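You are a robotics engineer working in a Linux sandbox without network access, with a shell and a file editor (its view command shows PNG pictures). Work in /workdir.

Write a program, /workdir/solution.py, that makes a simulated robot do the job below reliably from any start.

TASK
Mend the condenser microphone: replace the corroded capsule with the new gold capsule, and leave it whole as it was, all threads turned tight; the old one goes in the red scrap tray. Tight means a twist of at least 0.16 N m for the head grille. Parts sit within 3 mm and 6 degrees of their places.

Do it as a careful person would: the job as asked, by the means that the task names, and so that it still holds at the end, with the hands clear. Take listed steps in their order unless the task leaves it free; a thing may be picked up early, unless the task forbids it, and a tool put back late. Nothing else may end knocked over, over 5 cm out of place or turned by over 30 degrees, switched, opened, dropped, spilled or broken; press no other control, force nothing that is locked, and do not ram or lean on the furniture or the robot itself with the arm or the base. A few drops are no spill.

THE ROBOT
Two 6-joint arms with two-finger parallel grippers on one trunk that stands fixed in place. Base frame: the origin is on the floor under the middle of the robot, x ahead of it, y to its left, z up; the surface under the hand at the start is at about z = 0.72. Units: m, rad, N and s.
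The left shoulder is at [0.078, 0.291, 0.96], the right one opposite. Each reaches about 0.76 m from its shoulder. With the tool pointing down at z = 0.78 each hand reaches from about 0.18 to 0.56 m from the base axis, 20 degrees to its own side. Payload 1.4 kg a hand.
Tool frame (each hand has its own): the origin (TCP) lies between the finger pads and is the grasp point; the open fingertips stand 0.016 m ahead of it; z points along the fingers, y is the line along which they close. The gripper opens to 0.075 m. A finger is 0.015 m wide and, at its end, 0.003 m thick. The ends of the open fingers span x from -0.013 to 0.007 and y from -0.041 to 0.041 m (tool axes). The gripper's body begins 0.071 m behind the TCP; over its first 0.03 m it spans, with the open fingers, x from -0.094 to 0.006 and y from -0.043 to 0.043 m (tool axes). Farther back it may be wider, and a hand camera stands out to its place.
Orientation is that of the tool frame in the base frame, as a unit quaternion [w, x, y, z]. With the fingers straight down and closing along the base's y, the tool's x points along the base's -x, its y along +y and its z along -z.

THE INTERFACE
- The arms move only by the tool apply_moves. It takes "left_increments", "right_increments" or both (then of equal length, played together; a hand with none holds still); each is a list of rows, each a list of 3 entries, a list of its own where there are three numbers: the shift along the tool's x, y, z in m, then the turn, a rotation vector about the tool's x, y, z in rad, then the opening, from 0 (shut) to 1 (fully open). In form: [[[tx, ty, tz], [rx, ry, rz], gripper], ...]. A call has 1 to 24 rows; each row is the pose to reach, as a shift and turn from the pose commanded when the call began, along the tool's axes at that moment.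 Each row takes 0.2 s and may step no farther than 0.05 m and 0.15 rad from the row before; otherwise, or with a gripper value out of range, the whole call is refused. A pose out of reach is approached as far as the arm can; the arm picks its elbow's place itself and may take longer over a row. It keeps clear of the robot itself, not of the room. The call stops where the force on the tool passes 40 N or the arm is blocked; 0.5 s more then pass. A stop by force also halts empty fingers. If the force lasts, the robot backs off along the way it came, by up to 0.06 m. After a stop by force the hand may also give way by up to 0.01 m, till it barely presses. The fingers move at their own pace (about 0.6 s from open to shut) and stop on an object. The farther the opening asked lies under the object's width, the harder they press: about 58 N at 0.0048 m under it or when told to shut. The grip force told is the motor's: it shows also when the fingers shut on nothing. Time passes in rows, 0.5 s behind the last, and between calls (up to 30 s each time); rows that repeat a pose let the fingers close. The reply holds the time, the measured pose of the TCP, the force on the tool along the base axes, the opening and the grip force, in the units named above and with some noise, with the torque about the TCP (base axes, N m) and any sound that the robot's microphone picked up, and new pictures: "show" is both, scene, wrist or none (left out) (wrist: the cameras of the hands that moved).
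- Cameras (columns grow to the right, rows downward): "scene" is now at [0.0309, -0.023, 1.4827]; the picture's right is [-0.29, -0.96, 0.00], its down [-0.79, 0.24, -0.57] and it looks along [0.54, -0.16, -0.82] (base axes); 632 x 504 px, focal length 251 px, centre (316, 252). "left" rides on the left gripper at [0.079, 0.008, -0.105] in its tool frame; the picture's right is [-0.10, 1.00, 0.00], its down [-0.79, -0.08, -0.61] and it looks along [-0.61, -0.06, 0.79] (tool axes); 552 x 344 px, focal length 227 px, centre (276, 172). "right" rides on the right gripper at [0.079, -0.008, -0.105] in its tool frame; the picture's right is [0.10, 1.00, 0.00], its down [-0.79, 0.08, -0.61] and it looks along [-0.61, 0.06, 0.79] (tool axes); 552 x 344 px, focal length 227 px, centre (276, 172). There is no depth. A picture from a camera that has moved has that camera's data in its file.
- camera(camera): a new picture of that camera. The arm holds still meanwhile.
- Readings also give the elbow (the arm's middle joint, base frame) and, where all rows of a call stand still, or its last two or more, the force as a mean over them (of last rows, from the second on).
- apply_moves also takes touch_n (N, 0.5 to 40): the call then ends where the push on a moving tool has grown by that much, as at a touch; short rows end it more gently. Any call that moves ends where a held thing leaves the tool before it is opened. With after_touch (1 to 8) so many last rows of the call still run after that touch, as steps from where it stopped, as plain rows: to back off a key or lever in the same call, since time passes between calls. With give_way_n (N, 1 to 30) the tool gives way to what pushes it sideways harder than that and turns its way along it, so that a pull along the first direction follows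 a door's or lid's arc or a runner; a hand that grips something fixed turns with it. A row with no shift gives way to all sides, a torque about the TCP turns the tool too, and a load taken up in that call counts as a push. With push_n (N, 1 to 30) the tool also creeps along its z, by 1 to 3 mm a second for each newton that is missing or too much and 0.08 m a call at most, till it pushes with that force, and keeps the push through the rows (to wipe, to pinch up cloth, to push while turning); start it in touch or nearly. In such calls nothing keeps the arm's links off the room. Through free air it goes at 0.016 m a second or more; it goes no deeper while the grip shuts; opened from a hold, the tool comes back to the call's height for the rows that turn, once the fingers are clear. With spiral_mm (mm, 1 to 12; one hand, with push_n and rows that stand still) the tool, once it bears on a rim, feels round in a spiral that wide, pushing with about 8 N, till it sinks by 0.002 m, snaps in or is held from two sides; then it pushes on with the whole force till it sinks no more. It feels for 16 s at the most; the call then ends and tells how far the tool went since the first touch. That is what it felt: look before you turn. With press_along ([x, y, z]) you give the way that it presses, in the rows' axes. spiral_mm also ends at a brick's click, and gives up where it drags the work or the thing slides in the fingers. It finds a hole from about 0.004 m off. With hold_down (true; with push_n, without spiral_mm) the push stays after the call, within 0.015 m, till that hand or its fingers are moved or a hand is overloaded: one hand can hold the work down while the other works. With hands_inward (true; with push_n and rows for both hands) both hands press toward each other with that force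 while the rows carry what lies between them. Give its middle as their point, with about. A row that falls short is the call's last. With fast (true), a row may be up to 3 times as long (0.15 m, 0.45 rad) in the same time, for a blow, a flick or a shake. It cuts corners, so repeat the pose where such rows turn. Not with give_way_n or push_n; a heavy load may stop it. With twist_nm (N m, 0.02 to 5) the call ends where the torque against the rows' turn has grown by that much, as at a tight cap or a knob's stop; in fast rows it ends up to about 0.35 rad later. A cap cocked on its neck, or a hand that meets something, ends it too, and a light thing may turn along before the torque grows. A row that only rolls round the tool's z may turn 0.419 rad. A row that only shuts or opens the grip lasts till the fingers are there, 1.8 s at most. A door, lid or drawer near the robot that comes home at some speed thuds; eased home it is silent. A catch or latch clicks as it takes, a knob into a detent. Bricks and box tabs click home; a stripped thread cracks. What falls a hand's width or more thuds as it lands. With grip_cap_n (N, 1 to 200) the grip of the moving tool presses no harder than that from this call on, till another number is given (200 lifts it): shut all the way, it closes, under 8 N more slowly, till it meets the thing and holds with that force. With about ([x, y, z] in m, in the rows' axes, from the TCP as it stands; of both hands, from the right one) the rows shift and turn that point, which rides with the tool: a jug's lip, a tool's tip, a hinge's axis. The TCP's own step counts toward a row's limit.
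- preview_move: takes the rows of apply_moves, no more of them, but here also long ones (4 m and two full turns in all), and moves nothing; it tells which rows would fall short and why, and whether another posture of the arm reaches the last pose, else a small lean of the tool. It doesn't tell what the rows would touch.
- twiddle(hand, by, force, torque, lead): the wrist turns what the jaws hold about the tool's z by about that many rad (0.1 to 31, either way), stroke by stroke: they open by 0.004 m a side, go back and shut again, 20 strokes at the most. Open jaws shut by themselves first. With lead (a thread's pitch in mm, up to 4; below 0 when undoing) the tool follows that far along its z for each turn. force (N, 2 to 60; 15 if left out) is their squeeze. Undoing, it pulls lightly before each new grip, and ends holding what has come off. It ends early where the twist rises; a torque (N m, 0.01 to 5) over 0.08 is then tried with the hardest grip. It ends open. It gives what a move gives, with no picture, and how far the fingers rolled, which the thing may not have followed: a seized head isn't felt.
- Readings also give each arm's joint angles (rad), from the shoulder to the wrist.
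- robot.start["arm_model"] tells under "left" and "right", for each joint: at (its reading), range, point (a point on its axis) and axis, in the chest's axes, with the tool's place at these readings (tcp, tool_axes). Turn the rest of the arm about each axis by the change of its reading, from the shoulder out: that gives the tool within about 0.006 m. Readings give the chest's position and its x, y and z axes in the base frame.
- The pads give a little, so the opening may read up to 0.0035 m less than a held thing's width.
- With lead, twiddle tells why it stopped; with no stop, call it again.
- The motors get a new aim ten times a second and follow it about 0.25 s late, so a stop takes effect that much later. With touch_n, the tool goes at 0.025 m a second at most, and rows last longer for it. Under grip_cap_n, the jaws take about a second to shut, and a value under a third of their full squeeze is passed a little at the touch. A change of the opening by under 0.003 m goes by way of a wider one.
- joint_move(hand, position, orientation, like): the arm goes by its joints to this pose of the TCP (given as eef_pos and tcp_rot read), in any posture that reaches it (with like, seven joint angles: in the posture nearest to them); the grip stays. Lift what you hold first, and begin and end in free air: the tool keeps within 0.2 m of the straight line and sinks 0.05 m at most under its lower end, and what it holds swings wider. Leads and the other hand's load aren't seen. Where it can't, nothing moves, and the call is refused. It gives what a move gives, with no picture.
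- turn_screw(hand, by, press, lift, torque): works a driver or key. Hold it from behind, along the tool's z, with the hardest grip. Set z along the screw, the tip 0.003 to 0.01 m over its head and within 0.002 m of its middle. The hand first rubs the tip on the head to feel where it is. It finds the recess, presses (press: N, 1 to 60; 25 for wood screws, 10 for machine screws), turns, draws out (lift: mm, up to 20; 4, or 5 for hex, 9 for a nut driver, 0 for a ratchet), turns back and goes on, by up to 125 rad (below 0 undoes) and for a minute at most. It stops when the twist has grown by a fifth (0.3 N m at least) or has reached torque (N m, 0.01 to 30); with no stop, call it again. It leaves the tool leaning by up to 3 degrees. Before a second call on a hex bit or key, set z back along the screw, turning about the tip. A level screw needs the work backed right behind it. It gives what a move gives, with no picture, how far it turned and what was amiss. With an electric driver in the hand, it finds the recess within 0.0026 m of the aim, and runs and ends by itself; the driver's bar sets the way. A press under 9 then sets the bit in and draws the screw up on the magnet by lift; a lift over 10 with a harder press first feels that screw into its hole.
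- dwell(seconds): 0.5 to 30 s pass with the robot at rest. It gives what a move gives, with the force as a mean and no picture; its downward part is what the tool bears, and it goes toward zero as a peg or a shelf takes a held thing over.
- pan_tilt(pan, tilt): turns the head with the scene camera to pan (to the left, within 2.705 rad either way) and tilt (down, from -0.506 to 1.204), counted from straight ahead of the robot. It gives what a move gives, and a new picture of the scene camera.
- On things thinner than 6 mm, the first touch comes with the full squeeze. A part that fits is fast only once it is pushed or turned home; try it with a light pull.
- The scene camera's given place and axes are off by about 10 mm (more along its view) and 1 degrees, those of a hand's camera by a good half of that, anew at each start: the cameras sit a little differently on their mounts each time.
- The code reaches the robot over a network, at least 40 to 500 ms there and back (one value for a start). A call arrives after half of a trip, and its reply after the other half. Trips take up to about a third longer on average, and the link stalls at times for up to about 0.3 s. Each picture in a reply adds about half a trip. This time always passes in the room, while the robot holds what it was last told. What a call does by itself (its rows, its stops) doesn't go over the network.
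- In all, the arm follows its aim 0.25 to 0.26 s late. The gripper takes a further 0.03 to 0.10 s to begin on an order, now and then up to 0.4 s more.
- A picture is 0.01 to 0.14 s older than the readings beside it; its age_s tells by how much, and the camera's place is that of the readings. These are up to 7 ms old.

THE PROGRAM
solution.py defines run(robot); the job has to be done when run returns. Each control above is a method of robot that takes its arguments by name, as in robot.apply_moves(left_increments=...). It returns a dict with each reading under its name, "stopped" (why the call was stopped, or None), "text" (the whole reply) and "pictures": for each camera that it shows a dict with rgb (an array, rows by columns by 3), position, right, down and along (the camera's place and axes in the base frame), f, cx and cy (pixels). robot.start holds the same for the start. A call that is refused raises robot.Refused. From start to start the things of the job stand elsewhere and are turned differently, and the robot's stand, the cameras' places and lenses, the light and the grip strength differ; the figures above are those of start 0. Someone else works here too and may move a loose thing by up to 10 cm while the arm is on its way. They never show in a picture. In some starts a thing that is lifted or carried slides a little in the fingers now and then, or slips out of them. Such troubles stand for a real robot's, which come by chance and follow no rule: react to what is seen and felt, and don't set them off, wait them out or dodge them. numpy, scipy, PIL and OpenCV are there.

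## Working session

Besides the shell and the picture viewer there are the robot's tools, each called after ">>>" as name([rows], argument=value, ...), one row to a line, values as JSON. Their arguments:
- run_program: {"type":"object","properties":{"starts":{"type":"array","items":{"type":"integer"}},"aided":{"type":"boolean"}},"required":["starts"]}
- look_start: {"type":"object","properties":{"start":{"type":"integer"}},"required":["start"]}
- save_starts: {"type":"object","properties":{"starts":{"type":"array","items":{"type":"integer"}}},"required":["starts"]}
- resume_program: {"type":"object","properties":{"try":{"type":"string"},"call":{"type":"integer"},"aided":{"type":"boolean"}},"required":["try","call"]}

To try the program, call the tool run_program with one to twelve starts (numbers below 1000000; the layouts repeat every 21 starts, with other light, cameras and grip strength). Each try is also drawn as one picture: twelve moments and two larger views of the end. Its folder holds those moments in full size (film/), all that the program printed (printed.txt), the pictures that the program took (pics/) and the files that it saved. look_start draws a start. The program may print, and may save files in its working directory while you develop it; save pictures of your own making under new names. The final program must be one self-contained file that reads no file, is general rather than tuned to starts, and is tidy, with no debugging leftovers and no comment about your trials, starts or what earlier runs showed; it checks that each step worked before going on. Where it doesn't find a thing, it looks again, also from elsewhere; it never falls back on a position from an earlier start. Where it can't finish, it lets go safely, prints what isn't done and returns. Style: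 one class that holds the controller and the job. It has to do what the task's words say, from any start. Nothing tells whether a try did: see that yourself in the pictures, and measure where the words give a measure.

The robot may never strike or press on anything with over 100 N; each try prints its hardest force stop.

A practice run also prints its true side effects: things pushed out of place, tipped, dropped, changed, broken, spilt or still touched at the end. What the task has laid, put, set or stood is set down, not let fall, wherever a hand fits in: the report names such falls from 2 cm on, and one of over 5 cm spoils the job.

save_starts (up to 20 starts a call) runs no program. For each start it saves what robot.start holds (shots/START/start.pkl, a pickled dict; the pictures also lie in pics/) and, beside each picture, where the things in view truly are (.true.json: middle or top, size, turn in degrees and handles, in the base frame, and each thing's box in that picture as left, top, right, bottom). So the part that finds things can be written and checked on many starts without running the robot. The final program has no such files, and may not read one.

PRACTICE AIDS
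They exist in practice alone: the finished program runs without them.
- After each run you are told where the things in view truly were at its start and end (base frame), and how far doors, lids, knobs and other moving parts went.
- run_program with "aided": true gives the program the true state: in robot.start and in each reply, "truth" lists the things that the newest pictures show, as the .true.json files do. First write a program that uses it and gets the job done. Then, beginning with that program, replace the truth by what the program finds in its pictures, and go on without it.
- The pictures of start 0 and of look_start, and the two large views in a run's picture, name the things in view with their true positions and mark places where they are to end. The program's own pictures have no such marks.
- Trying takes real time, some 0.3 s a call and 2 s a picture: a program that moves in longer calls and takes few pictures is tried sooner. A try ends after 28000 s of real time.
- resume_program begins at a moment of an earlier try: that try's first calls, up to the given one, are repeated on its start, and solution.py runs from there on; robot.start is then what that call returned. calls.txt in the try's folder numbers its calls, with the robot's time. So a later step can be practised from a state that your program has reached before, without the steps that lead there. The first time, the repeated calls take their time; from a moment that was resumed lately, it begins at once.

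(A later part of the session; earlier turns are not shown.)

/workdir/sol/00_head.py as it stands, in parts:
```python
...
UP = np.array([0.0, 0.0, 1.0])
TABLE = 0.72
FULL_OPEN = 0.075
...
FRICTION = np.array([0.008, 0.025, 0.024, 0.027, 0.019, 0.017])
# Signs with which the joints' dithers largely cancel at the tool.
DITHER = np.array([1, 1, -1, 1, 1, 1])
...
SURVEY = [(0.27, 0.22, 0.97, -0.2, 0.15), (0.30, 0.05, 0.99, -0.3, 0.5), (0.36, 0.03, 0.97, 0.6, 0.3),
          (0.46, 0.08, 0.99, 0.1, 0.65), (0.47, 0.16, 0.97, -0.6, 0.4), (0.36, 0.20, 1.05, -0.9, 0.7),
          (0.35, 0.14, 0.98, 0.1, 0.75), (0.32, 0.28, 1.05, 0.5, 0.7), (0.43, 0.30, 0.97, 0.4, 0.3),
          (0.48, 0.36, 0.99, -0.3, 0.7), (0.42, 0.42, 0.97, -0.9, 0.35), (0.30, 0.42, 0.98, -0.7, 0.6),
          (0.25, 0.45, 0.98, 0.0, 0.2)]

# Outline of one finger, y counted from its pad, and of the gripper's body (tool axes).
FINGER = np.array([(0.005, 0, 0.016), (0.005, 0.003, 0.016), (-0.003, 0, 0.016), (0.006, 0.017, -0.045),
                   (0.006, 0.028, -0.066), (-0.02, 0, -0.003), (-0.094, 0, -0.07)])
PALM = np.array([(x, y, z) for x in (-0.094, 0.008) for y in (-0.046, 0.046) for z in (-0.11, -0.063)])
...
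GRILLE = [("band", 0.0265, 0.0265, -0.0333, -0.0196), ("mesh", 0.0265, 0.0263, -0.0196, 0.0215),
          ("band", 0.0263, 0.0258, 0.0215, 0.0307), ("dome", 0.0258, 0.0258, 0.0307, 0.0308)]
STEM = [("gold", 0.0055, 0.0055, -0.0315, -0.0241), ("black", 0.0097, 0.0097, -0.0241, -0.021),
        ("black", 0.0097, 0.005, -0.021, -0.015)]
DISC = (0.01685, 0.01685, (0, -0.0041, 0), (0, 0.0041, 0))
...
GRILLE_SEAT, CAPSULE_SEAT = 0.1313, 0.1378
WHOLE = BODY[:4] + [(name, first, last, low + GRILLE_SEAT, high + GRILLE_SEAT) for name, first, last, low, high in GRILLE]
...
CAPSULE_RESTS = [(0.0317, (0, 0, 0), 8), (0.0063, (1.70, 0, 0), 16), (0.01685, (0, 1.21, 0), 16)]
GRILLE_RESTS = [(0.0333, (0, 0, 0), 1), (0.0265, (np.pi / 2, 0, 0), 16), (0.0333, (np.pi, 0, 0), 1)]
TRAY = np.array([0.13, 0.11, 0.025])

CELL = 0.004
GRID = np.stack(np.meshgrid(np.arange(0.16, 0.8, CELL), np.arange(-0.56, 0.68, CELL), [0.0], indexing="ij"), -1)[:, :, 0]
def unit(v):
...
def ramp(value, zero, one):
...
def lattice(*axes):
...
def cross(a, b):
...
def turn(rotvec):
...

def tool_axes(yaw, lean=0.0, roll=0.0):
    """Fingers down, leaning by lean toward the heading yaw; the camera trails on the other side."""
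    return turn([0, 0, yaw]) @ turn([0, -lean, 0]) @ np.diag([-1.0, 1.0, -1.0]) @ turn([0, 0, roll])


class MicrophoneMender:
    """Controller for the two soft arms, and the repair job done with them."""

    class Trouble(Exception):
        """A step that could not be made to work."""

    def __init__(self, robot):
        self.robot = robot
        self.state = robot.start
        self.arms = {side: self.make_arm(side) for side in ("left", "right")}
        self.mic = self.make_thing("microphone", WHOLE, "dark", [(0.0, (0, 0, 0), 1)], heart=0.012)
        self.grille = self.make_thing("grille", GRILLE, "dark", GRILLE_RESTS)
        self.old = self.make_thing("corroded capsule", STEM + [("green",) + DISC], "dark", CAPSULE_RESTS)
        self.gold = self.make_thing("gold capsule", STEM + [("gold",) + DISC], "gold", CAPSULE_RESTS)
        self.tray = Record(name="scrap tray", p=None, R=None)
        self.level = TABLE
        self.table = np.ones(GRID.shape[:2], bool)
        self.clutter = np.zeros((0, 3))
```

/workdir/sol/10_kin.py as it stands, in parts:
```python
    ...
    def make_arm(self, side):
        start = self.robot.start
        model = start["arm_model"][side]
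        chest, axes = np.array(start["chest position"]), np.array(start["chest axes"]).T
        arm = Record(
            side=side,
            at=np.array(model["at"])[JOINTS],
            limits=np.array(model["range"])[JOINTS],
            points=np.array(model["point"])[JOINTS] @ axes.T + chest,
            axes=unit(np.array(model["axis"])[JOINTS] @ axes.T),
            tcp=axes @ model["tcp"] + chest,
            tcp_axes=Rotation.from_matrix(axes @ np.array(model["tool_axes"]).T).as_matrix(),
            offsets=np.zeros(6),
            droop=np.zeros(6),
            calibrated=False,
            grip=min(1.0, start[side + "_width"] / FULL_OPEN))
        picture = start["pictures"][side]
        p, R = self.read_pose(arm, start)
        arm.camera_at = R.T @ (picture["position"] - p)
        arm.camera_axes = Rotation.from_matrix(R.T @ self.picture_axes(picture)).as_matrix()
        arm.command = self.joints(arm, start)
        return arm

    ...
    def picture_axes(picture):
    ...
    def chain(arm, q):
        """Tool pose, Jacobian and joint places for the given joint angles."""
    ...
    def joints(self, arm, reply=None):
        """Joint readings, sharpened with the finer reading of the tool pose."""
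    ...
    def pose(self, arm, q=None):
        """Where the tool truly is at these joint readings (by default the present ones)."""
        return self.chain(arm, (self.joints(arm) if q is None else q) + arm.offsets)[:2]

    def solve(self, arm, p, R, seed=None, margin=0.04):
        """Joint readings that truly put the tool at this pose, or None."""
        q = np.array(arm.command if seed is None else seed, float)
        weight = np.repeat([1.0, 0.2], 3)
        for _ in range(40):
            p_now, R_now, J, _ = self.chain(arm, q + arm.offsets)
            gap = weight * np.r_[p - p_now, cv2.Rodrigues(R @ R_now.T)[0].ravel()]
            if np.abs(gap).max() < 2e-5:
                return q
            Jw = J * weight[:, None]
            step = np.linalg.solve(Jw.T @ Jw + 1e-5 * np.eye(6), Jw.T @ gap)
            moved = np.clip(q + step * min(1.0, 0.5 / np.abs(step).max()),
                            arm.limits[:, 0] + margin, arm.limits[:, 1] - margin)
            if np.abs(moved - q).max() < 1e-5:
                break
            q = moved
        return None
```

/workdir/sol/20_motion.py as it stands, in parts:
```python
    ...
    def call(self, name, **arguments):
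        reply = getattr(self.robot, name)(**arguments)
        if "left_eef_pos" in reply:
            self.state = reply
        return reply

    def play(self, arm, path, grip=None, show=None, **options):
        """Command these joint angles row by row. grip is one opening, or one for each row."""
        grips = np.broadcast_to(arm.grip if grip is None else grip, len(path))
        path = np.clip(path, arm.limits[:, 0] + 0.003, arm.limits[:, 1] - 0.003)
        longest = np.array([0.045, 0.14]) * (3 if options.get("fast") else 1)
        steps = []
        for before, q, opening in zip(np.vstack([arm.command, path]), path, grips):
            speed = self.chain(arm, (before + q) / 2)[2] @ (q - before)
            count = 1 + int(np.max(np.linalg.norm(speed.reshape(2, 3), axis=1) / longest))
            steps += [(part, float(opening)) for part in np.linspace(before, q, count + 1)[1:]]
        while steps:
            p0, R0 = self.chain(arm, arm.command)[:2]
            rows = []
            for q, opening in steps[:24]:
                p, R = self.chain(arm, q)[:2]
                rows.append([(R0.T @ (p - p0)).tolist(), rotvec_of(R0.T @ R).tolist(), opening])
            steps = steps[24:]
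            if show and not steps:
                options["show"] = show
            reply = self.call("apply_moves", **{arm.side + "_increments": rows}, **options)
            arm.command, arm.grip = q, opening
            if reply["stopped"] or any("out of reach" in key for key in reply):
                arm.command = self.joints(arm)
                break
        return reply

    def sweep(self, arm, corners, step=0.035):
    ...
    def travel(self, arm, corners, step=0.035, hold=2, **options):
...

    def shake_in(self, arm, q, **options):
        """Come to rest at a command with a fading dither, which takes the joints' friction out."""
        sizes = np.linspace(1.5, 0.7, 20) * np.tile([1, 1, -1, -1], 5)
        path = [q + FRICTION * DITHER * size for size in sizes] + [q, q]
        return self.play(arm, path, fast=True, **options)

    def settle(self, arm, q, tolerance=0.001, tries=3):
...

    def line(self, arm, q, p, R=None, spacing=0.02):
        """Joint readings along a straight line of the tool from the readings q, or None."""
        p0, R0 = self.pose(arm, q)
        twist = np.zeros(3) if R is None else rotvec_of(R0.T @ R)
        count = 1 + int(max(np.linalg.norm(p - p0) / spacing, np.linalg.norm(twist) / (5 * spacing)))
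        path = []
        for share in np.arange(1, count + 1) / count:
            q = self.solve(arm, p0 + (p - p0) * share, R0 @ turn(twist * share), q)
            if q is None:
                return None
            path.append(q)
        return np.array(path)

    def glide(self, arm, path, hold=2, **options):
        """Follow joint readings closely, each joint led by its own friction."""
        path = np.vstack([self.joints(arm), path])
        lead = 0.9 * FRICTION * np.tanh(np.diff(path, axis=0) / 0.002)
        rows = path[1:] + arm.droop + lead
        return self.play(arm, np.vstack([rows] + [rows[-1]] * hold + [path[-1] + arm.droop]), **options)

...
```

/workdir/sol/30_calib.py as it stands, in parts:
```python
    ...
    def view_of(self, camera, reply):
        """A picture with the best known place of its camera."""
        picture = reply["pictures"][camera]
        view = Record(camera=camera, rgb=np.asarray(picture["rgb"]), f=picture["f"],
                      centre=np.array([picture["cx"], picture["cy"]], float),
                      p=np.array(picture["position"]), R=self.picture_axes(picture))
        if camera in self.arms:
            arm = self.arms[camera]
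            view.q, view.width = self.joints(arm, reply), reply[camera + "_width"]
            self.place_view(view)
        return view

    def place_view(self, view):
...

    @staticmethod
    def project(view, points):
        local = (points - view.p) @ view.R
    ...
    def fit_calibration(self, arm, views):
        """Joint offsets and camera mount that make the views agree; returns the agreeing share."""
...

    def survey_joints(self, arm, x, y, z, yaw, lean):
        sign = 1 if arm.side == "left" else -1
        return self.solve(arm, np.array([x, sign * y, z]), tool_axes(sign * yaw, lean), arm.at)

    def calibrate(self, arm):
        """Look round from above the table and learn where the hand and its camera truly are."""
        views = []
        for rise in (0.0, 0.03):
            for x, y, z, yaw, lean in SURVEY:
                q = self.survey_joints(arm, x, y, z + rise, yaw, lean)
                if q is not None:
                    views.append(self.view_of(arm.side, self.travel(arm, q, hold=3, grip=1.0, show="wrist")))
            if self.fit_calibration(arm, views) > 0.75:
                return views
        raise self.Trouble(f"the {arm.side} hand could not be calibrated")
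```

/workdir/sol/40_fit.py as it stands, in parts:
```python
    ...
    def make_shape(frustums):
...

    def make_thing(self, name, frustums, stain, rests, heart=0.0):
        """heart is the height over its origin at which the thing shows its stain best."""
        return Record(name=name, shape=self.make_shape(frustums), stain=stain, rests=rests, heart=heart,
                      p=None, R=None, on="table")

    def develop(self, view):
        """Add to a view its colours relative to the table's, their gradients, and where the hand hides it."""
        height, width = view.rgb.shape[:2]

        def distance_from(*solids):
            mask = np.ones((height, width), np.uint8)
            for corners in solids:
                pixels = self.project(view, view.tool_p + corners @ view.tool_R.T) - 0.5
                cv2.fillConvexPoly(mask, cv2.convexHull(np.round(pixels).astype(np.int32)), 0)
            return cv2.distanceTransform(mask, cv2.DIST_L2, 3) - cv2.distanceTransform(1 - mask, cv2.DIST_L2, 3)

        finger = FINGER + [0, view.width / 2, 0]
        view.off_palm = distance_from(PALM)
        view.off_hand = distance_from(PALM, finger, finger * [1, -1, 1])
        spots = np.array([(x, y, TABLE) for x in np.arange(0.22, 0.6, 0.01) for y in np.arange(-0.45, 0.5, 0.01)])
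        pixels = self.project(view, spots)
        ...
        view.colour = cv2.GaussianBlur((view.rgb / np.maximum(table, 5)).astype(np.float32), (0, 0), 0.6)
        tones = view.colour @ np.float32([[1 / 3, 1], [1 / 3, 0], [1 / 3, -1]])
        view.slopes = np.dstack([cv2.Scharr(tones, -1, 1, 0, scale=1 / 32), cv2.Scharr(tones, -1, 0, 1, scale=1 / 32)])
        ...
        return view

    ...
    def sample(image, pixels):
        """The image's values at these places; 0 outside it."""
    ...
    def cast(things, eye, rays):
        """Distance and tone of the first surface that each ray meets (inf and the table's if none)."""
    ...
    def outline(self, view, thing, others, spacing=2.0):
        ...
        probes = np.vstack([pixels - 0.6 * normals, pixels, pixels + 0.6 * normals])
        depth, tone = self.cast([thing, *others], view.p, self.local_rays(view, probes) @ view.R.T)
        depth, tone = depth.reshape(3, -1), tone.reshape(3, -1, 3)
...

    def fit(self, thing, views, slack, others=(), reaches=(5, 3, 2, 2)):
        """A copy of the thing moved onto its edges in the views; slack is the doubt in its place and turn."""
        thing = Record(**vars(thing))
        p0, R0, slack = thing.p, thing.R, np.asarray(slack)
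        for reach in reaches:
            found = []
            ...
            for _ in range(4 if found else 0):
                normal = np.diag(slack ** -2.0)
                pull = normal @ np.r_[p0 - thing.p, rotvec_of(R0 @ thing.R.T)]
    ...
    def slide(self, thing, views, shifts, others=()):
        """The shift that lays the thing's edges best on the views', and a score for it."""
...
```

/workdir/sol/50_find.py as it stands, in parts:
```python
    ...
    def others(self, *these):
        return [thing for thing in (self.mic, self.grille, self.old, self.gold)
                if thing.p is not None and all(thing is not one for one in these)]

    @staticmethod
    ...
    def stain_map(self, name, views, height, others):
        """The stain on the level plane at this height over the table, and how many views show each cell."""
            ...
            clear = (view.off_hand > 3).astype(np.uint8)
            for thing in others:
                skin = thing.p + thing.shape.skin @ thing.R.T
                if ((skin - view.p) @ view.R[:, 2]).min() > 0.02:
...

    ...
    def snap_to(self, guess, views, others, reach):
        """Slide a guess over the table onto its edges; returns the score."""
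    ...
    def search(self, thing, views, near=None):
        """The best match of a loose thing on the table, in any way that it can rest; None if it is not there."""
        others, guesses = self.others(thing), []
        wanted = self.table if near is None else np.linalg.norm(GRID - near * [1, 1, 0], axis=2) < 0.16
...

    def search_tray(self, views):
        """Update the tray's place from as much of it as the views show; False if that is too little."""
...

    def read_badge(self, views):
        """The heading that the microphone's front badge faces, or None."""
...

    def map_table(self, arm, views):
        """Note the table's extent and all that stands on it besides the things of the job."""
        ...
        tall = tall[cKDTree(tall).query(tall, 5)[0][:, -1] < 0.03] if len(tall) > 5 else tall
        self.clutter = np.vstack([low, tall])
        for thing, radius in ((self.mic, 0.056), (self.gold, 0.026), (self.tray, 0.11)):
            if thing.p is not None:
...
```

```bash
cd /workdir; python - <<'E'
p='sol/00_head.py'; s=open(p).read()
s=s.replace('''# Signs with which''','''STIFFNESS = np.array([75.0, 75.0, 75.0, 10.0, 10.0, 5.0])
SHOULDER, ROLL = np.eye(6)[1], np.eye(6)[5]
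# Signs with which''')
s=s.replace('''          (0.25, 0.45, 0.98, 0.0, 0.2)]
''','''          (0.25, 0.45, 0.98, 0.0, 0.2)]
LOOKOUTS = [(0, 2, 10), (1, 12, 11), (4, 8, 6)]
# The wrist rolls about a line this far beside the TCP, so the grille is turned there.
ROLL_AXIS = np.array([-0.044, 0.0, -0.009])
''')
s=s.replace('''TRAY = np''','''# The height of the grille's foot where it meets the boss, and where it sits on the start of the thread.
BOSS_TOP, THREAD_START = 0.105, 0.1033
TRAY = np''')
s=s.replace('''def tool_axes(''','''def bearing(v):
    return np.arctan2(v[1], v[0])


def wires(corners, count=5):
    """Points along all lines between the corners."""
    return np.vstack([np.linspace(a, b, count) for i, a in enumerate(corners) for b in corners[:i]])


def tool_axes(''')
i=s.index('    class Trouble')
s=s[:i]+'''    class Trouble(Exception):
        """The job cannot go on."""

    class Setback(Trouble):
        """A step went wrong; what is known has been updated, and it may be tried again."""

    def __init__(self, robot):
        self.robot = robot
        self.state = robot.start
        self.arms = {side: self.make_arm(side) for side in ("left", "right")}
        self.left = self.arms["left"]
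        self.mic = self.make_thing("microphone", WHOLE, "dark", [(0.0, (0, 0, 0), 1)], heart=0.012)
        self.grille = self.make_thing("grille", GRILLE, "dark", GRILLE_RESTS, on="thread", width=0.05, squeeze=30,
                                      opening=0.075, seat=THREAD_START + 0.0333, play=0.01)
        self.old, self.gold = (
            self.make_thing(name, STEM + [(colour,) + DISC], stain, CAPSULE_RESTS, on=on, width=0.0325, squeeze=200,
                            opening=0.054, seat=CAPSULE_SEAT, play=0.06)
            for name, colour, stain, on in (("corroded capsule", "green", "dark", "mic"), ("gold capsule", "gold", "gold", "lost")))
        self.things = [self.mic, self.grille, self.old, self.gold]
        self.tray = Record(p=None, R=None)
        self.level = TABLE
        self.table = np.ones(GRID.shape[:2], bool)
        self.clutter = np.zeros((0, 3))
        self.facing = self.badge = None
        self.heard = ""
'''
open(p,'w').write(s)

p='sol/10_kin.py'; s=open(p).read()
s=s.replace('''            droop=np.zeros(6),
            calibrated=False,
''','''            shift=np.zeros(3),
            droop=np.array([0, -0.005, -0.006, 0, 0, 0]),
            calibrated=False,
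            load=None,
''')
s=s.replace('''        return self.chain(arm, (self.joints(arm) if q is None else q) + arm.offsets)[:2]
''','''        p, R = self.chain(arm, (self.joints(arm) if q is None else q) + arm.offsets)[:2]
        return p + arm.shift, R
''')
s=s.replace("np.r_[p - p_now, cv2","np.r_[p - arm.shift - p_now, cv2")
s=s.replace('''        q = np.array(arm.command if seed is None else seed, float)
''','''        if seed is None:
            swing = bearing(p - arm.points[0]) - bearing(arm.tcp - arm.points[0])
            seed = [arm.at[0] + swing * arm.axes[0, 2], 1.0, 1.5, 0.4, 1.57, 0.0]
        q = np.array(seed, float)
''')
open(p,'w').write(s)

p='sol/20_motion.py'; s=open(p).read()
s=s.replace('''            self.state = reply
        return reply
''','''            self.state = reply
        self.heard += str(reply.get("heard", ""))
        return reply
''')
s=s.replace('''            if reply["stopped"] or any("out of reach" in key for key in reply):
                arm.command = self.joints(arm)
                break
        return reply
''','''            halted = reply["stopped"] or any("out of reach" in key for key in reply)
            if halted:
                arm.command = self.joints(arm)
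            if arm.load and reply[arm.side + "_width"] < 0.6 * arm.load.width:
                thing, arm.load = arm.load, None
                thing.p, thing.on = self.pose(arm)[0], "lost"
                raise self.Setback(f"the {thing.name} slipped out of the fingers")
            if halted and "twist_nm" in options:
                break
            if halted:
                raise self.Setback(f"the {arm.side} arm was stopped: {reply['stopped']}")
        return reply
''')
s=s.replace('''    def shake_in(self, arm, q, **options):
        """Come to rest at a command with a fading dither, which takes the joints' friction out."""
        sizes = np.linspace(1.5, 0.7, 20) * np.tile([1, 1, -1, -1], 5)
        path = [q + FRICTION * DITHER * size for size in sizes] + [q, q]
        return self.play(arm, path, fast=True, **options)
''','''    def shake_in(self, arm, q, chosen=1):
        """Come to rest at a command with a fading dither, which takes the chosen joints' friction out."""
        sizes = np.linspace(1.5, 0.7, 20) * np.tile([1, 1, -1, -1], 5)
        self.play(arm, [q + FRICTION * DITHER * chosen * size for size in sizes] + [q, q], fast=True)
''')
s+='''
    def way_up(self, arm, q, rise, pivot=np.zeros(3), spacing=0.01):
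        """Joint readings that lift the tool straight up, leaning it about the pivot where the reach needs that."""
        p, R = self.pose(arm, q)
        side = unit(cross(p - arm.points[0], UP))
        for lean in (0.0, 0.08, 0.16, 0.24, 0.32):
            path = [q]
            for share in np.linspace(0, 1, 2 + int(rise / spacing))[1:]:
                tipped = turn(side * lean * ramp(share, 0.2, 1)) @ R
                path.append(self.solve(arm, p + UP * rise * share + (R - tipped) @ pivot, tipped, path[-1]))
                if path[-1] is None or (path[-1][2] > 2.7 and lean < 0.3):
                    break
            else:
                return np.array(path)
        return np.linspace(q, q - SHOULDER * rise / self.lever(arm, q), 2 + int(rise / spacing))

    def lever(self, arm, q):
        """How far the tool sinks for each radian of the shoulder."""
        return -self.chain(arm, q)[2][2, 1]

    def lower(self, arm, depth):
        """Sink by the shoulder alone, so that the other joints stay where friction holds them."""
        q = self.joints(arm)
        start, end = (arm.command + SHOULDER * (q[1] + arm.droop[1] + lead - arm.command[1])
                      for lead in (0.7 * FRICTION[1], FRICTION[1] + depth / self.lever(arm, q)))
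        self.play(arm, np.vstack([np.linspace(start, end, 2 + int(depth / 0.003)), end]))

    def press(self, arm, force):
        """Push straight down with about this force on what the tool rests on."""
        q = self.joints(arm)
        give = -force * self.chain(arm, q)[2][2] / STIFFNESS
        end = q + arm.droop + give + SHOULDER * FRICTION
        self.play(arm, np.vstack([np.linspace(arm.command, end, 6)[1:], end]))

    def wiggle(self, arm):
        """Stir the tool round in a small spiral by the wrist."""
        centre, angles = arm.command, np.arange(20) * np.pi / 3
        sizes = FRICTION[3:5] + np.linspace(0.003, 0.018, 20)[:, None]
        rows = np.tile(centre, (22, 1))
        rows[:20, 3:5] += sizes * np.c_[np.cos(angles), np.sin(angles)]
        self.play(arm, rows, fast=True)

    def relax(self, arm):
        self.play(arm, [self.joints(arm) + arm.droop] * 2)
'''
s=s.replace('''    def line(self, arm, q, p, R=None, spacing=0.02):'''+s.split('''    def line(self, arm, q, p, R=None, spacing=0.02):''')[1].split("    def glide")[0],'')
open(p,'w').write(s)

p='sol/30_calib.py'; s=open(p).read()
s=s.replace('''            view.q, view.width = self.joints(arm, reply), reply[camera + "_width"]
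''','''            view.q, view.width = self.joints(arm, reply), reply[camera + "_width"]
''')
s=s.replace('''        view = Record(camera=camera, rgb=np.asarray(picture["rgb"]), f=picture["f"],
                      centre=np.array([picture["cx"], picture["cy"]], float),
                      p=np.array(picture["position"]), R=self.picture_axes(picture))
        if camera in self.arms:
            arm = self.arms[camera]
            view.q, view.width = self.joints(arm, reply), reply[camera + "_width"]
            self.place_view(view)
        return view
''','''        view = Record(camera=camera, rgb=np.asarray(picture["rgb"]), f=picture["f"],
                      centre=np.array([picture["cx"], picture["cy"]], float),
                      q=self.joints(self.arms[camera], reply), width=reply[camera + "_width"], load=[])
        self.place_view(view)
        return view
''')
s=s.replace("tool_axes(sign * yaw, lean), arm.at)","tool_axes(sign * yaw, lean))")
s=s.replace('''            if self.fit_calibration(arm, views) > 0.75:
                return views
''','''            if self.fit_calibration(arm, views) > 0.75:
                arm.white = self.table_colour(views)
                return [self.develop(view) for view in views]
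''')
s=s.replace('''    def survey_joints(''','''    def table_colour(self, views):
        spots = lattice(np.arange(0.28, 0.56, 0.01), np.arange(-0.4, 0.45, 0.01), [TABLE])
        colours = np.vstack([self.sample(view.rgb, pixels)[(pixels[:, 1] < 0.85 * view.centre[1]) & np.all(
            (pixels > 2) & (pixels < 2 * view.centre - 2), axis=1)] for view in views for pixels in [self.project(view, spots)]])
        return np.maximum(np.median(colours, axis=0), 5)

    def survey_joints(''')
open(p,'w').write(s)

p='sol/40_fit.py'; s=open(p).read()
a=s.index("        spots = np.array([(x, y, TABLE)"); b=s.index("        tones = view.colour @")
s=s[:a]+'''        view.colour = cv2.GaussianBlur((view.rgb / self.arms[view.camera].white).astype(np.float32), (0, 0), 0.6)
'''+s[b:]
s=s.replace('''    def make_thing(self, name, frustums, stain, rests, heart=0.0):
        """heart is the height over its origin at which the thing shows its stain best."""
        return Record(name=name, shape=self.make_shape(frustums), stain=stain, rests=rests, heart=heart,
                      p=None, R=None, on="table")
''','''    def make_thing(self, name, frustums, stain, rests, heart=0.0, on="lost", **handling):
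        """heart is the height over its origin at which the thing shows its stain best."""
        return Record(name=name, shape=self.make_shape(frustums), stain=stain, rests=rests, heart=heart,
                      p=None, R=np.eye(3), on=on, home=False, **handling)
''')
s=s.replace("self.cast([thing, *others], view.p","self.cast([thing, *others, *view.load], view.p")
s=s.replace("def fit(self, thing, views, slack, others=(), reaches=(5, 3, 2, 2)):","def fit(self, thing, views, slack, others=(), axes=np.eye(3)):")
s=s.replace('''        p0, R0, slack = thing.p, thing.R, np.asarray(slack)
        for reach in reaches:''','''        p0, R0, frame = thing.p, thing.R, np.kron(np.eye(2), axes)
        for reach in (5, 3, 2, 2):''')
s=s.replace("normal = np.diag(slack ** -2.0)","normal = frame @ np.diag(np.power(slack, -2.0)) @ frame.T")
s=s.replace("slack is the doubt in its place and turn.","slack is the doubt in its place and turn.")
open(p,'w').write(s)

p='sol/50_find.py'; s=open(p).read()
s=s.replace('''        return [thing for thing in (self.mic, self.grille, self.old, self.gold)
                if thing.p is not None and all(thing is not one for one in these)]
''','''        return [thing for thing in self.things
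                if thing.p is not None and thing.on not in ("hand", "lost") and all(thing is not one for one in these)]
''')
s=s.replace("            for thing in others:\n                skin","            for thing in others + view.load:\n                skin")
s=s.replace("others, guesses = self.others(thing), []","others, guesses = self.others(thing, *self.riders(thing)), []")
s=s.replace('''    @staticmethod
    def stain(''','''    def riders(self, thing):
        return [other for other in self.others() if thing is self.mic and other.on in ("mic", "thread")]

    @staticmethod
    def stain(''')
a=s.index("    def read_badge"); b=s.index("    def map_table")
s=s[:a]+'''    def read_badge(self, view):
        """The heading of the microphone's front badge, if this view shows the whole of it."""
        angles = bearing(view.p - self.mic.p) + np.radians(np.arange(-70, 71))
        outward = np.c_[np.cos(angles), np.sin(angles), 0 * angles]
        heights = np.array([0.049, 0.057, 0.0585, 0.069, 0.0705, 0.078])
        pixels = self.project(view, self.mic.p + (0.026 * outward[:, None] + heights[:, None] * UP) @ self.mic.R.T)
        light = self.sample(view.colour[..., 0], pixels)
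        shade = light[:, 1:-1].mean(1) / (light[:, [0, -1]].mean(1) + 0.02)
        steps = np.gradient(ndimage.gaussian_filter1d(shade, 2))
        first = (steps[58:] - steps[:-58]).argmax()
        if self.sample(view.off_hand, pixels[first:first + 59]).min() < 3 or shade[first + 5:first + 54].mean() > 0.7:
            return None
        return angles[first + 29] if min(steps[first + 58], -steps[first]) > 0.015 else None

'''+s[b:]
s=s.replace("        self.clutter = np.vstack([low, tall])\n","""        tall = tall[np.linalg.norm((tall - self.mic.p)[:, :2], axis=1) > 0.06]
        margins = lattice([-0.015], [-0.04, 0, 0.04], [-0.03, 0.02])
        self.clutter = np.vstack([low, (tall[:, None] + margins).reshape(-1, 3)])
""")
s+='''
    # ------------------------------------------------------------------ keeping track

    def look(self, arm):
        view = self.develop(self.view_of(arm.side, self.play(arm, [arm.command], show="wrist")))
        if arm.load:
            self.gauge_hold(arm, view)
        return view

    @staticmethod
    def held(arm, p, R):
        """The hand's load with the tool at this pose."""
        return Record(shape=arm.load.shape, p=p + R @ arm.hold.p, R=R @ arm.hold.R)

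    def gauge_hold(self, arm, view):
        """Measure how the load lies in the fingers."""
        marks, fits = np.arange(-0.012, 0.0125, 0.001), []
        shifts = lattice(marks, [0.0], marks) @ view.tool_R.T
        slack, others = [0.004, 0.0007, 0.004, arm.load.play, 0.1, arm.load.play], self.others()
        for pitch in (None, 0.0, -0.12, 0.12, -0.3, 0.3):
            guess = self.held(arm, view.tool_p, view.tool_R)
            if pitch is not None:
                guess.R = turn(view.tool_R[:, 1] * pitch) @ guess.R
                guess.p = guess.p + self.slide(guess, [view], shifts, others)[0]
            fits.append(self.fit(guess, [view], slack, others, view.tool_R))
        best = max(fits, key=lambda fit: fit.support + 0.03 * (fit is fits[0]))
        if best.support > 0.5:
            arm.hold = Record(p=(best.p - view.tool_p) @ view.tool_R, R=view.tool_R.T @ best.R)
        arm.hold.support = best.support
        view.load = [self.held(arm, view.tool_p, view.tool_R)]

    def put(self, thing, fit, on="table"):
        """Note a thing's new pose; what sits on it goes along."""
        for rider in self.riders(thing):
            rider.p = rider.p + (fit.p - thing.p) + (fit.R - thing.R) @ UP * rider.seat
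        thing.p, thing.R, thing.on = fit.p, fit.R, on

    def track(self, thing, view):
        """Refit a thing that should be on the table at its known place; False if it is not."""
        guess, others = Record(**vars(thing)), self.others(thing)
        if thing is self.mic:
            guess.R = np.eye(3)
        slack = [0.005, 0.005, 0.002, 0.006, 0.006, 0.2]
        fits = [self.fit(guess, [view], slack, others)]
        self.snap_to(guess, [view], others, 0.012)
        best = max(fits + [self.fit(guess, [view], slack, others)], key=lambda fit: fit.support)
        if best.support > 0.55:
            self.put(thing, best)
        return best.support > 0.55

    def track_rider(self, thing, view):
        """Refit a thing that should sit on the microphone; False if it does not."""
        fits, others = [], self.others(thing)
        turns = [thing.R] + [turn(UP * yaw) for yaw in np.arange(0 if thing is self.grille else 8) * np.pi / 8]
        for R in turns:
            for drop in (0.0, 0.005) if thing is self.grille else (0.0,):
                guess = Record(shape=thing.shape, p=self.mic.p + self.mic.R[:, 2] * (thing.seat - drop),
                               R=self.mic.R @ turn(UP * bearing(R[:, 0])))
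                fits.append(self.fit(guess, [view], [0.0005, 0.0005, 0.003, 0.02, 0.02, 0.3], others))
        best = max(fits, key=lambda fit: fit.support + 0.03 * (fit is fits[0]))
        if best.support > 0.5:
            self.put(thing, best, thing.on if thing.on == "thread" else "mic")
        return best.support > 0.5

    def confirm(self, arm, thing):
        """Look at a thing and refit it; a setback if it is no longer where it was."""
        view = self.look(arm)
        base = self.mic if thing.on in ("mic", "thread") else thing
        if not self.track(base, view):
            fit = self.search(base, [view], near=base.p)
            if fit and fit.score > 0.65:
                self.put(base, fit)
            else:
                base.on = "lost"
            raise self.Setback(f"the {base.name} is not where it was")
        if base is not thing and not self.track_rider(thing, view):
            thing.on = "lost"
            raise self.Setback(f"the {thing.name} is not on the microphone")
        return view

    def lookouts(self, arm):
        """Look over the table from more and more places."""
        views = []
        for batch in LOOKOUTS:
            for index in batch:
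                self.go(arm, self.survey_joints(arm, *SURVEY[index]), FULL_OPEN)
                views.append(self.look(arm))
            yield views

    def lies_in_tray(self, views):
        share, count = self.stain_map("dark", views, 0.012, self.others(self.old))
        inside = np.all(np.abs((GRID - self.tray.p) @ self.tray.R)[..., :2] < TRAY[:2] / 2 - 0.012, axis=2)
        return (share * (count > 0))[inside].sum() * CELL ** 2 > 2e-4

    def find(self, thing):
        """Look for a thing whose place is no longer known."""
        arm = self.arm_in_use()
        for views in self.lookouts(arm):
            fit = self.search(thing, views)
            if fit and fit.score > (0.6 if len(views) < 9 else 0.5):
                return self.put(thing, fit)
            if thing is self.old and self.search_tray(views) and self.lies_in_tray(views):
                thing.on, thing.p, thing.home = "tray", None, True
                return
            if thing is not self.mic and any(self.track(self.mic, view) and self.track_rider(thing, view) for view in views):
                return
        raise self.Setback(f"the {thing.name} cannot be found")
'''
open(p,'w').write(s)
E
cat > sol/60_plan.py <<'E'

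    # ------------------------------------------------------------------ planning

    def hand_points(self, arm, q, opening):
        """Spheres (middles and radii) that cover the hand, its camera and the forearm."""
        p, R, _, places = self.chain(arm, q + arm.offsets)
        finger = FINGER_WIRES + [0, opening / 2, 0]
        hand = np.vstack([finger, finger * [1, -1, 1], PALM_WIRES, np.linspace((0.02, 0, -0.12), arm.camera_at, 3)])
        links = np.vstack([places[3:], np.linspace(places[2], places[3], 5)])
        radii = np.r_[np.zeros(2 * len(finger)), np.full(len(PALM_WIRES), 0.006), 0.02, 0.02, 0.028, np.full(8, 0.045)]
        return np.vstack([p + hand @ R.T, links]) + arm.shift, radii

    def obstacles(self, arm, *ignored):
        clouds = [self.clutter] + [thing.p + thing.shape.skin @ thing.R.T for thing in self.others(*ignored)]
        if self.tray.p is not None:
            corners = np.array([(1, 1, 2), (1, -1, 2), (-1, -1, 2), (-1, 1, 2), (1, 1, 2)]) * TRAY / 2
            clouds += [self.tray.p + np.linspace(a, b, 20) @ self.tray.R.T for a, b in zip(corners, corners[1:])]
        clouds += [self.hand_points(other, self.park_joints(other), FULL_OPEN)[0] for other in self.arms.values() if other is not arm]
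        return cKDTree(np.vstack(clouds))

    def clearance(self, arm, q, opening, obstacles, loaded=False):
        """The least gaps of the hand (and its load) to the obstacles and to the table."""
        points, radii = self.hand_points(arm, q, opening)
        if loaded:
            load = self.held(arm, *self.pose(arm, q))
            points = np.vstack([points, load.p + load.shape.skin @ load.R.T])
            radii = np.r_[radii, np.zeros(len(load.shape.skin))]
        stand = np.max([points[:, 0] - 0.18, np.abs(points[:, 1]) - 0.45, points[:, 2] - 0.875], axis=0)
        gaps = np.minimum(obstacles.query(points, distance_upper_bound=0.08)[0], stand) - radii
        return min(gaps.min(), 0.035), (points[:, 2] - radii).min() - self.level

    def go(self, arm, goal, opening=None):
        """Travel to these joint readings by a route that keeps clear of everything."""
        obstacles, loaded = self.obstacles(arm), arm.load is not None
        width = arm.load.width if loaded else FULL_OPEN

        def room(q):
            return min(self.clearance(arm, q, width, obstacles, loaded))

        if room(self.joints(arm)) < 0.01:
            self.glide(arm, self.way_up(arm, self.joints(arm), 0.07)[1:])
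        start = self.joints(arm)
        hub = self.survey_joints(arm, *SURVEY[0])
        routes = [[goal]] + [[start - SHOULDER * a, goal - SHOULDER * b, goal] for a, b in
                             ((0, 0.12), (0.12, 0), (0.12, 0.12), (0.25, 0.25), (0.4, 0.4))]
        routes += [[start - SHOULDER * a, hub, goal - SHOULDER * a, goal] for a in (0, 0.15, 0.3)]
        enough, best = min(0.028, room(start) - 0.003, room(goal) - 0.003), (-1.0, None)
        for route in routes:
            gap = min(room(q) for a, b in zip([start] + route, route)
                      for q in np.linspace(a, b, 2 + int(np.abs(b - a).max() / 0.06)))
            best = max(best, (gap, route), key=lambda pair: pair[0])
            if gap > enough:
                break
        if best[0] < min(enough, 0.005):
            raise self.Trouble(f"no free way for the {arm.side} arm")
        grip = None if loaded or opening is None else opening / FULL_OPEN
        self.travel(arm, np.array(best[1]) + arm.droop, 0.028 if loaded else 0.035, grip=grip)

    def park_joints(self, arm):
        return self.survey_joints(arm, *SURVEY[-1])

    def arm_in_use(self):
        return next((arm for arm in self.arms.values() if arm.load), self.left)

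    def take_over(self, arm):
        """Make this the working arm: the other one parks, and this one is calibrated if need be."""
        for other in self.arms.values():
            if other is not arm and np.abs(other.command - self.park_joints(other)).max() > 0.1:
                self.go(other, self.park_joints(other))
        if not arm.calibrated:
            views = self.calibrate(arm)
            guess = self.search(self.mic, views, near=self.mic.p) or self.mic
            arm.shift = self.mic.p - self.fit(guess, views, [0.02] * 3 + [0.005] * 3, self.others(self.mic)).p
            arm.shift = np.clip(arm.shift, -0.04, 0.04)

    @staticmethod
    def tool_pose(p, R, hold):
        """The tool's pose that puts a thing, held like this, at p and R."""
        return p - R @ hold.R.T @ hold.p, R @ hold.R.T

    def awkwardness(self, arm, p, R):
        """A quick measure of how far a tool pose is from the arm's easy postures."""
        out = unit((p - arm.points[0]) * [1, 1, 0])
        side = cross(UP, out)
        lean, swing = np.arctan2(R[:, 2] @ out, -R[2, 2]), np.arcsin(np.clip(R[:, 2] @ side, -1, 1))
        roll = np.arctan2(R[:, 0] @ side, R[:, 1] @ side)
        wrist = np.linalg.norm(p + R @ [-0.044, 0, -0.166] - arm.points[0] - 0.04 * UP)
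        camera = (p + R @ arm.camera_at)[2] - self.level
        if abs(roll) > 2.15 or not -1.1 < lean < 1.7 or wrist > 0.62 or camera < 0.03:
            return np.inf
        return 0.2 * roll ** 2 + swing ** 2 + 0.6 * (lean - 0.35) ** 2

    def stance(self, arm, p, R, opening, obstacles):
        """The joint readings for a tool pose and the risk of working there; None if it cannot be taken."""
        q = self.solve(arm, p, R, margin=0.08)
        if q is None:
            return None
        gap, height = self.clearance(arm, q, opening, obstacles)
        if gap < 0.004 or height < 0.001:
            return None
        margin = np.minimum(q - arm.limits[:, 0], arm.limits[:, 1] - q).min()
        risk = 2 * ramp(gap, 0.02, 0.004) + 0.5 * ramp(height, 0.008, 0.001) + ramp(margin, 0.25, 0.08) + ramp(q[2], 2.3, 2.9)
        return Record(q=q, cost=risk + self.awkwardness(arm, p, R))

    def holds(self, thing):
        """The ways to hold a thing across its round outside: its pose in the tool's axes, and a cost."""
        if thing is self.grille:
            ways = [(spin, 0.0, lean, (-0.008, 0, depth), 0.5 * abs(lean - 0.3) + 30 * (depth + 0.008))
                    for spin in np.arange(16) * np.pi / 8 for lean in np.arange(-0.3, 2.8, 0.2) for depth in (-0.008, 0.004)]
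        else:
            ways = [(spin, tip, lean, (-0.002, 0, depth), 0.5 * abs(lean - 0.35) + 0.8 * abs(tip) + 80 * (depth - 0.006))
                    for spin in (np.pi / 2, -np.pi / 2) for tip in np.arange(-0.6, 0.7, 0.2)
                    for lean in np.arange(-0.4, 1.9, 0.15) for depth in (0.006, 0.012)]
        return [Record(p=np.array(spot), R=(turn([0, tip, 0]) @ tool_axes(spin, lean)).T, cost=cost)
                for spin, tip, lean, spot, cost in ways]

    def best_goal(self, arm, thing, hold, goals, obstacles, limit=np.inf):
        """The cheapest of the poses offered by goals() at which the thing can be let go from this hold."""
        options, best = [], None
        for cost, p, R in goals(arm, thing, hold):
            tool = self.tool_pose(p, R, hold)
            options.append((cost + self.awkwardness(arm, *tool), cost, tool, p, R))
        for estimate, cost, tool, p, R in sorted(options, key=lambda option: option[0]):
            if estimate >= limit:
                break
            stance = self.stance(arm, *tool, min(thing.opening, thing.width + 0.016), obstacles)
            if stance and stance.cost + cost < limit:
                limit = stance.cost + cost
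                best = Record(q=stance.q, p=p, R=R, cost=limit)
        return best

    def plan(self, arm, thing, goals, pose=None):
        """The best hold by which the arm can take the thing (from this pose, if given) to a goal, or None."""
        pose, obstacles = pose or thing, self.obstacles(arm, thing)
        options = [(hold.cost + self.awkwardness(arm, *self.tool_pose(pose.p, pose.R, hold)), hold) for hold in self.holds(thing)]
        best, limit = None, 12.0
        for estimate, hold in sorted(options, key=lambda option: option[0]):
            if estimate >= limit:
                break
            stance = self.stance(arm, *self.tool_pose(pose.p, pose.R, hold), thing.opening, obstacles)
            goal = stance and self.best_goal(arm, thing, hold, goals, obstacles, limit - stance.cost - hold.cost)
            if goal:
                limit = goal.cost + stance.cost + hold.cost
                best = Record(arm=arm, hold=hold, cost=limit)
        return best

    def free_spots(self, thing, middle, count):
        """Bare places of the table near middle, each with a cost, that leave room round the other things."""
        spots = GRID[::5, ::5][ndimage.binary_erosion(self.table, iterations=15)[::5, ::5]] + UP * self.level
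        points = self.obstacles(self.left, thing).data
        room = cKDTree(points[points[:, 2] < self.level + 0.1, :2]).query(spots[:, :2])[0]
        cost = 4 * np.linalg.norm((spots - middle)[:, :2], axis=1) + 2 * ramp(room, 0.11, 0.05)
        if self.gold.on == "table" and thing is not self.gold:
            cost += 2 * ramp(np.linalg.norm((spots - self.gold.p)[:, :2], axis=1), 0.22, 0.08)
        cost[room < 0.05], chosen = np.inf, []
        while len(chosen) < count and np.isfinite(cost.min()):
            chosen.append((cost.min(), spots[cost.argmin()]))
            cost[np.linalg.norm(spots - chosen[-1][1], axis=1) < 0.06] = np.inf
        return chosen

    def rest_poses(self, thing, middle, count):
        return [(cost + 2 * kind, spot + UP * height, turn(UP * yaw) @ turn(tilt))
                for cost, spot in self.free_spots(thing, middle, count)
                for kind, (height, tilt, _) in enumerate(thing.rests[:2]) for yaw in np.arange(16) * np.pi / 8]

    def plan_halfway(self, thing, goals, arms):
        """A first move onto a bare place of the table, from which one of the arms can go on to a goal."""
        for first in arms:
            for second in arms:
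                middle = np.array([0.38, 0.45 * (first.points[0, 1] + second.points[0, 1]), 0])
                poses = sorted(self.rest_poses(thing, middle, 3)[::2], key=lambda pose: pose[0])
                for pose in poses:
                    def there(*_, pose=pose):
                        return [pose]
                    plan = self.plan(first, thing, there)
                    if plan and self.plan(second, thing, goals, Record(p=pose[1], R=pose[2])):
                        return plan, there
        raise self.Trouble(f"no way to bring the {thing.name} to its place")

    def aside(self, arm, thing, _):
        return self.rest_poses(thing, np.array([0.38, 0.5 * arm.points[0, 1], 0]), 8)

    def in_tray(self, arm, thing, hold):
        """Poses that lay a capsule down in the tray, the more tipped over the better."""
        out, poses = unit((self.tray.p - arm.points[0]) * [1, 1, 0]), []
        for nearer, swing, lean in lattice([0.0, 0.015], [0.0, -0.7, 0.7], [-0.2, 0.0, 0.25, 0.5, 0.7]):
            R = tool_axes(bearing(out) + swing, lean) @ hold.R
            spot = self.tray.p - nearer * out + UP * (0.004 - (thing.shape.skin @ R[2]).min())
            poses.append((30 * nearer + 2 * ramp(R[2, 2], 0.72, 1.0), spot, R))
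        return poses

    def in_socket(self, _, thing, hold):
        """The capsule seated, either face to the front."""
        hidden = 3 * ramp(hold.R[0, 2], 0.0, 0.3)
        return [(hidden, self.mic.p + self.mic.R[:, 2] * thing.seat, turn(UP * (self.facing + side))) for side in (np.pi / 2, -np.pi / 2)]

    def on_boss(self, _, thing, hold):
        return [(0.0, self.mic.p + self.mic.R[:, 2] * thing.seat, turn(UP * yaw)) for yaw in np.arange(16) * np.pi / 8]
E
python - <<'E'
p='/workdir/sol/00_head.py'; s=open(p).read()
s=s.replace('''class MicrophoneMender:''','''FINGER_WIRES, PALM_WIRES = wires(FINGER), wires(PALM, 4)


class MicrophoneMender:''')
open(p,'w').write(s)
E
grep -n "heard" runs/014_start2/dev.txt | head -3; python - <<'E'
import pickle
L=pickle.load(open('/workdir/runs/014_start2/log.pkl','rb'))
for x in L:
    if 'heard' in x[2]['text']: print({k:v for k,v in x[2].items() if k not in ('pictures','truth')}); break
L=pickle.load(open('/workdir/runs/018_start2/log.pkl','rb'))
for x in L:
    if x[2].get('stopped'): print({k:v for k,v in x[2].items() if k not in ('pictures','truth')}); break
E
```

```text
5:[111 t=271]   > apply_moves heard: snap
9:[114 t=275]   > apply_moves heard: pop
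17:[123 t=298]   > apply_moves heard: snap
{'stopped': None, 'text': "time: 271.2\nleft_eef_pos: [0.4856, 0.1194, 0.8641]\nleft_tcp_rot: [0.168, 0.404, 0.897, -0.071]\nleft_contact_force: [-0.2, 0.4, 3.7]\nleft_mean force: [-0.32, 0.12, 3.98]\nleft_torque: [0.06, 0.18, -0.01]\nleft_width: 0.0323\nleft_gripper_force: 57.1\nleft_joint angles: [0.387, 0.639, 0.0, 1.442, 0.726, 1.419, -0.435]\nleft_elbow: [0.2241, 0.233, 1.172]\nright_eef_pos: [0.2487, -0.3494, 0.9792]\nright_tcp_rot: [0.096, 0.001, 0.995, -0.002]\nright_contact_force: [0.6, -0.2, 0.3]\nright_mean force: [0.13, -0.15, -0.04]\nright_torque: [0.04, 0.02, -0.02]\nright_width: 0.075\nright_gripper_force: 0.1\nright_joint angles: [-0.239, -0.307, 0.0, 2.07, 1.19, 1.529, -0.234]\nright_elbow: [0.0021, -0.286, 1.2118]\nleft joints allow a turn about the tool's z of: [1.571, -2.618]\nchest position: [-0.0001, 0.0001, 0.96]\nchest axes: [[1.0, 0.0, 0.0], [0.0, 1.0, 0.0], [0.0, 0.0, 1.0]]\nhead pan, tilt: [0.099, 1.0]\nheard: snap", 'time': 271.2, 'left_eef_pos': [0.4856, 0.1194, 0.8641], 'left_tcp_rot': [0.168, 0.404, 0.897, -0.071], 'left_contact_force': [-0.2, 0.4, 3.7], 'left_mean force': [-0.32, 0.12, 3.98], 'left_torque': [0.06, 0.18, -0.01], 'left_width': 0.0323, 'left_gripper_force': 57.1, 'left_joint angles': [0.387, 0.639, 0.0, 1.442, 0.726, 1.419, -0.435], 'left_elbow': [0.2241, 0.233, 1.172], 'right_eef_pos': [0.2487, -0.3494, 0.9792], 'right_tcp_rot': [0.096, 0.001, 0.995, -0.002], 'right_contact_force': [0.6, -0.2, 0.3], 'right_mean force': [0.13, -0.15, -0.04], 'right_torque': [0.04, 0.02, -0.02], 'right_width': 0.075, 'right_gripper_force': 0.1, 'right_joint angles': [-0.239, -0.307, 0.0, 2.07, 1.19, 1.529, -0.234], 'right_elbow': [0.0021, -0.286, 1.2118], "left joints allow a turn about the tool's z of":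 [1.571, -2.618], 'chest position': [-0.0001, 0.0001, 0.96], 'chest axes': [[1.0, 0.0, 0.0], [0.0, 1.0, 0.0], [0.0, 0.0, 1.0]], 'head pan, tilt': [0.099, 1.0], 'heard': 'snap'}
{'stopped': 'stopped in row 4 (left hand): the torque grew by the amount asked; the commanded pose is now the measured one', 'text': "time: 514.2\nleft_eef_pos: [0.4737, 0.08, 0.8455]\nleft_tcp_rot: [-0.002, -0.609, 0.793, -0.001]\nleft_contact_force: [-0.2, 0.1, -0.1]\nleft_torque: [-0.05, -0.19, -0.29]\nleft_width: 0.0497\nleft_gripper_force: 29.4\nleft_joint angles: [0.394, 0.824, 0.0, 1.203, 1.114, 1.567, 1.705]\nleft_elbow: [0.2571, 0.2179, 1.14]\nright_eef_pos: [0.2497, -0.3493, 0.9795]\nright_tcp_rot: [0.099, -0.001, 0.995, -0.001]\nright_contact_force: [-0.3, -0.2, -0.8]\nright_torque: [0.03, 0.0, 0.0]\nright_width: 0.075\nright_gripper_force: 0.0\nright_joint angles: [-0.239, -0.307, 0.0, 2.07, 1.187, 1.525, -0.237]\nright_elbow: [0.002, -0.286, 1.2121]\nleft joints allow a turn about the tool's z of: [4.014, -0.175]\nchest position: [-0.0001, 0.0001, 0.96]\nchest axes: [[1.0, 0.0, 0.0], [0.0, 1.0, 0.0], [0.0, 0.0, 1.0]]\nhead pan, tilt: [0.099, 1.0]\nstopped in row 4 (left hand): the torque grew by the amount asked; the commanded pose is now the measured one", 'time': 514.2, 'left_eef_pos': [0.4737, 0.08, 0.8455], 'left_tcp_rot': [-0.002, -0.609, 0.793, -0.001], 'left_contact_force': [-0.2, 0.1, -0.1], 'left_torque': [-0.05, -0.19, -0.29], 'left_width': 0.0497, 'left_gripper_force': 29.4, 'left_joint angles': [0.394, 0.824, 0.0, 1.203, 1.114, 1.567, 1.705], 'left_elbow': [0.2571, 0.2179, 1.14], 'right_eef_pos': [0.2497, -0.3493, 0.9795], 'right_tcp_rot': [0.099, -0.001, 0.995, -0.001], 'right_contact_force': [-0.3, -0.2, -0.8], 'right_torque': [0.03, 0.0, 0.0], 'right_width': 0.075, 'right_gripper_force':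 0.0, 'right_joint angles': [-0.239, -0.307, 0.0, 2.07, 1.187, 1.525, -0.237], 'right_elbow': [0.002, -0.286, 1.2121], "left joints allow a turn about the tool's z of": [4.014, -0.175], 'chest position': [-0.0001, 0.0001, 0.96], 'chest axes': [[1.0, 0.0, 0.0], [0.0, 1.0, 0.0], [0.0, 0.0, 1.0]], 'head pan, tilt': [0.099, 1.0], 'stopped in row 4 (left hand)': 'the torque grew by the amount asked; the commanded pose is now the measured one'}
```

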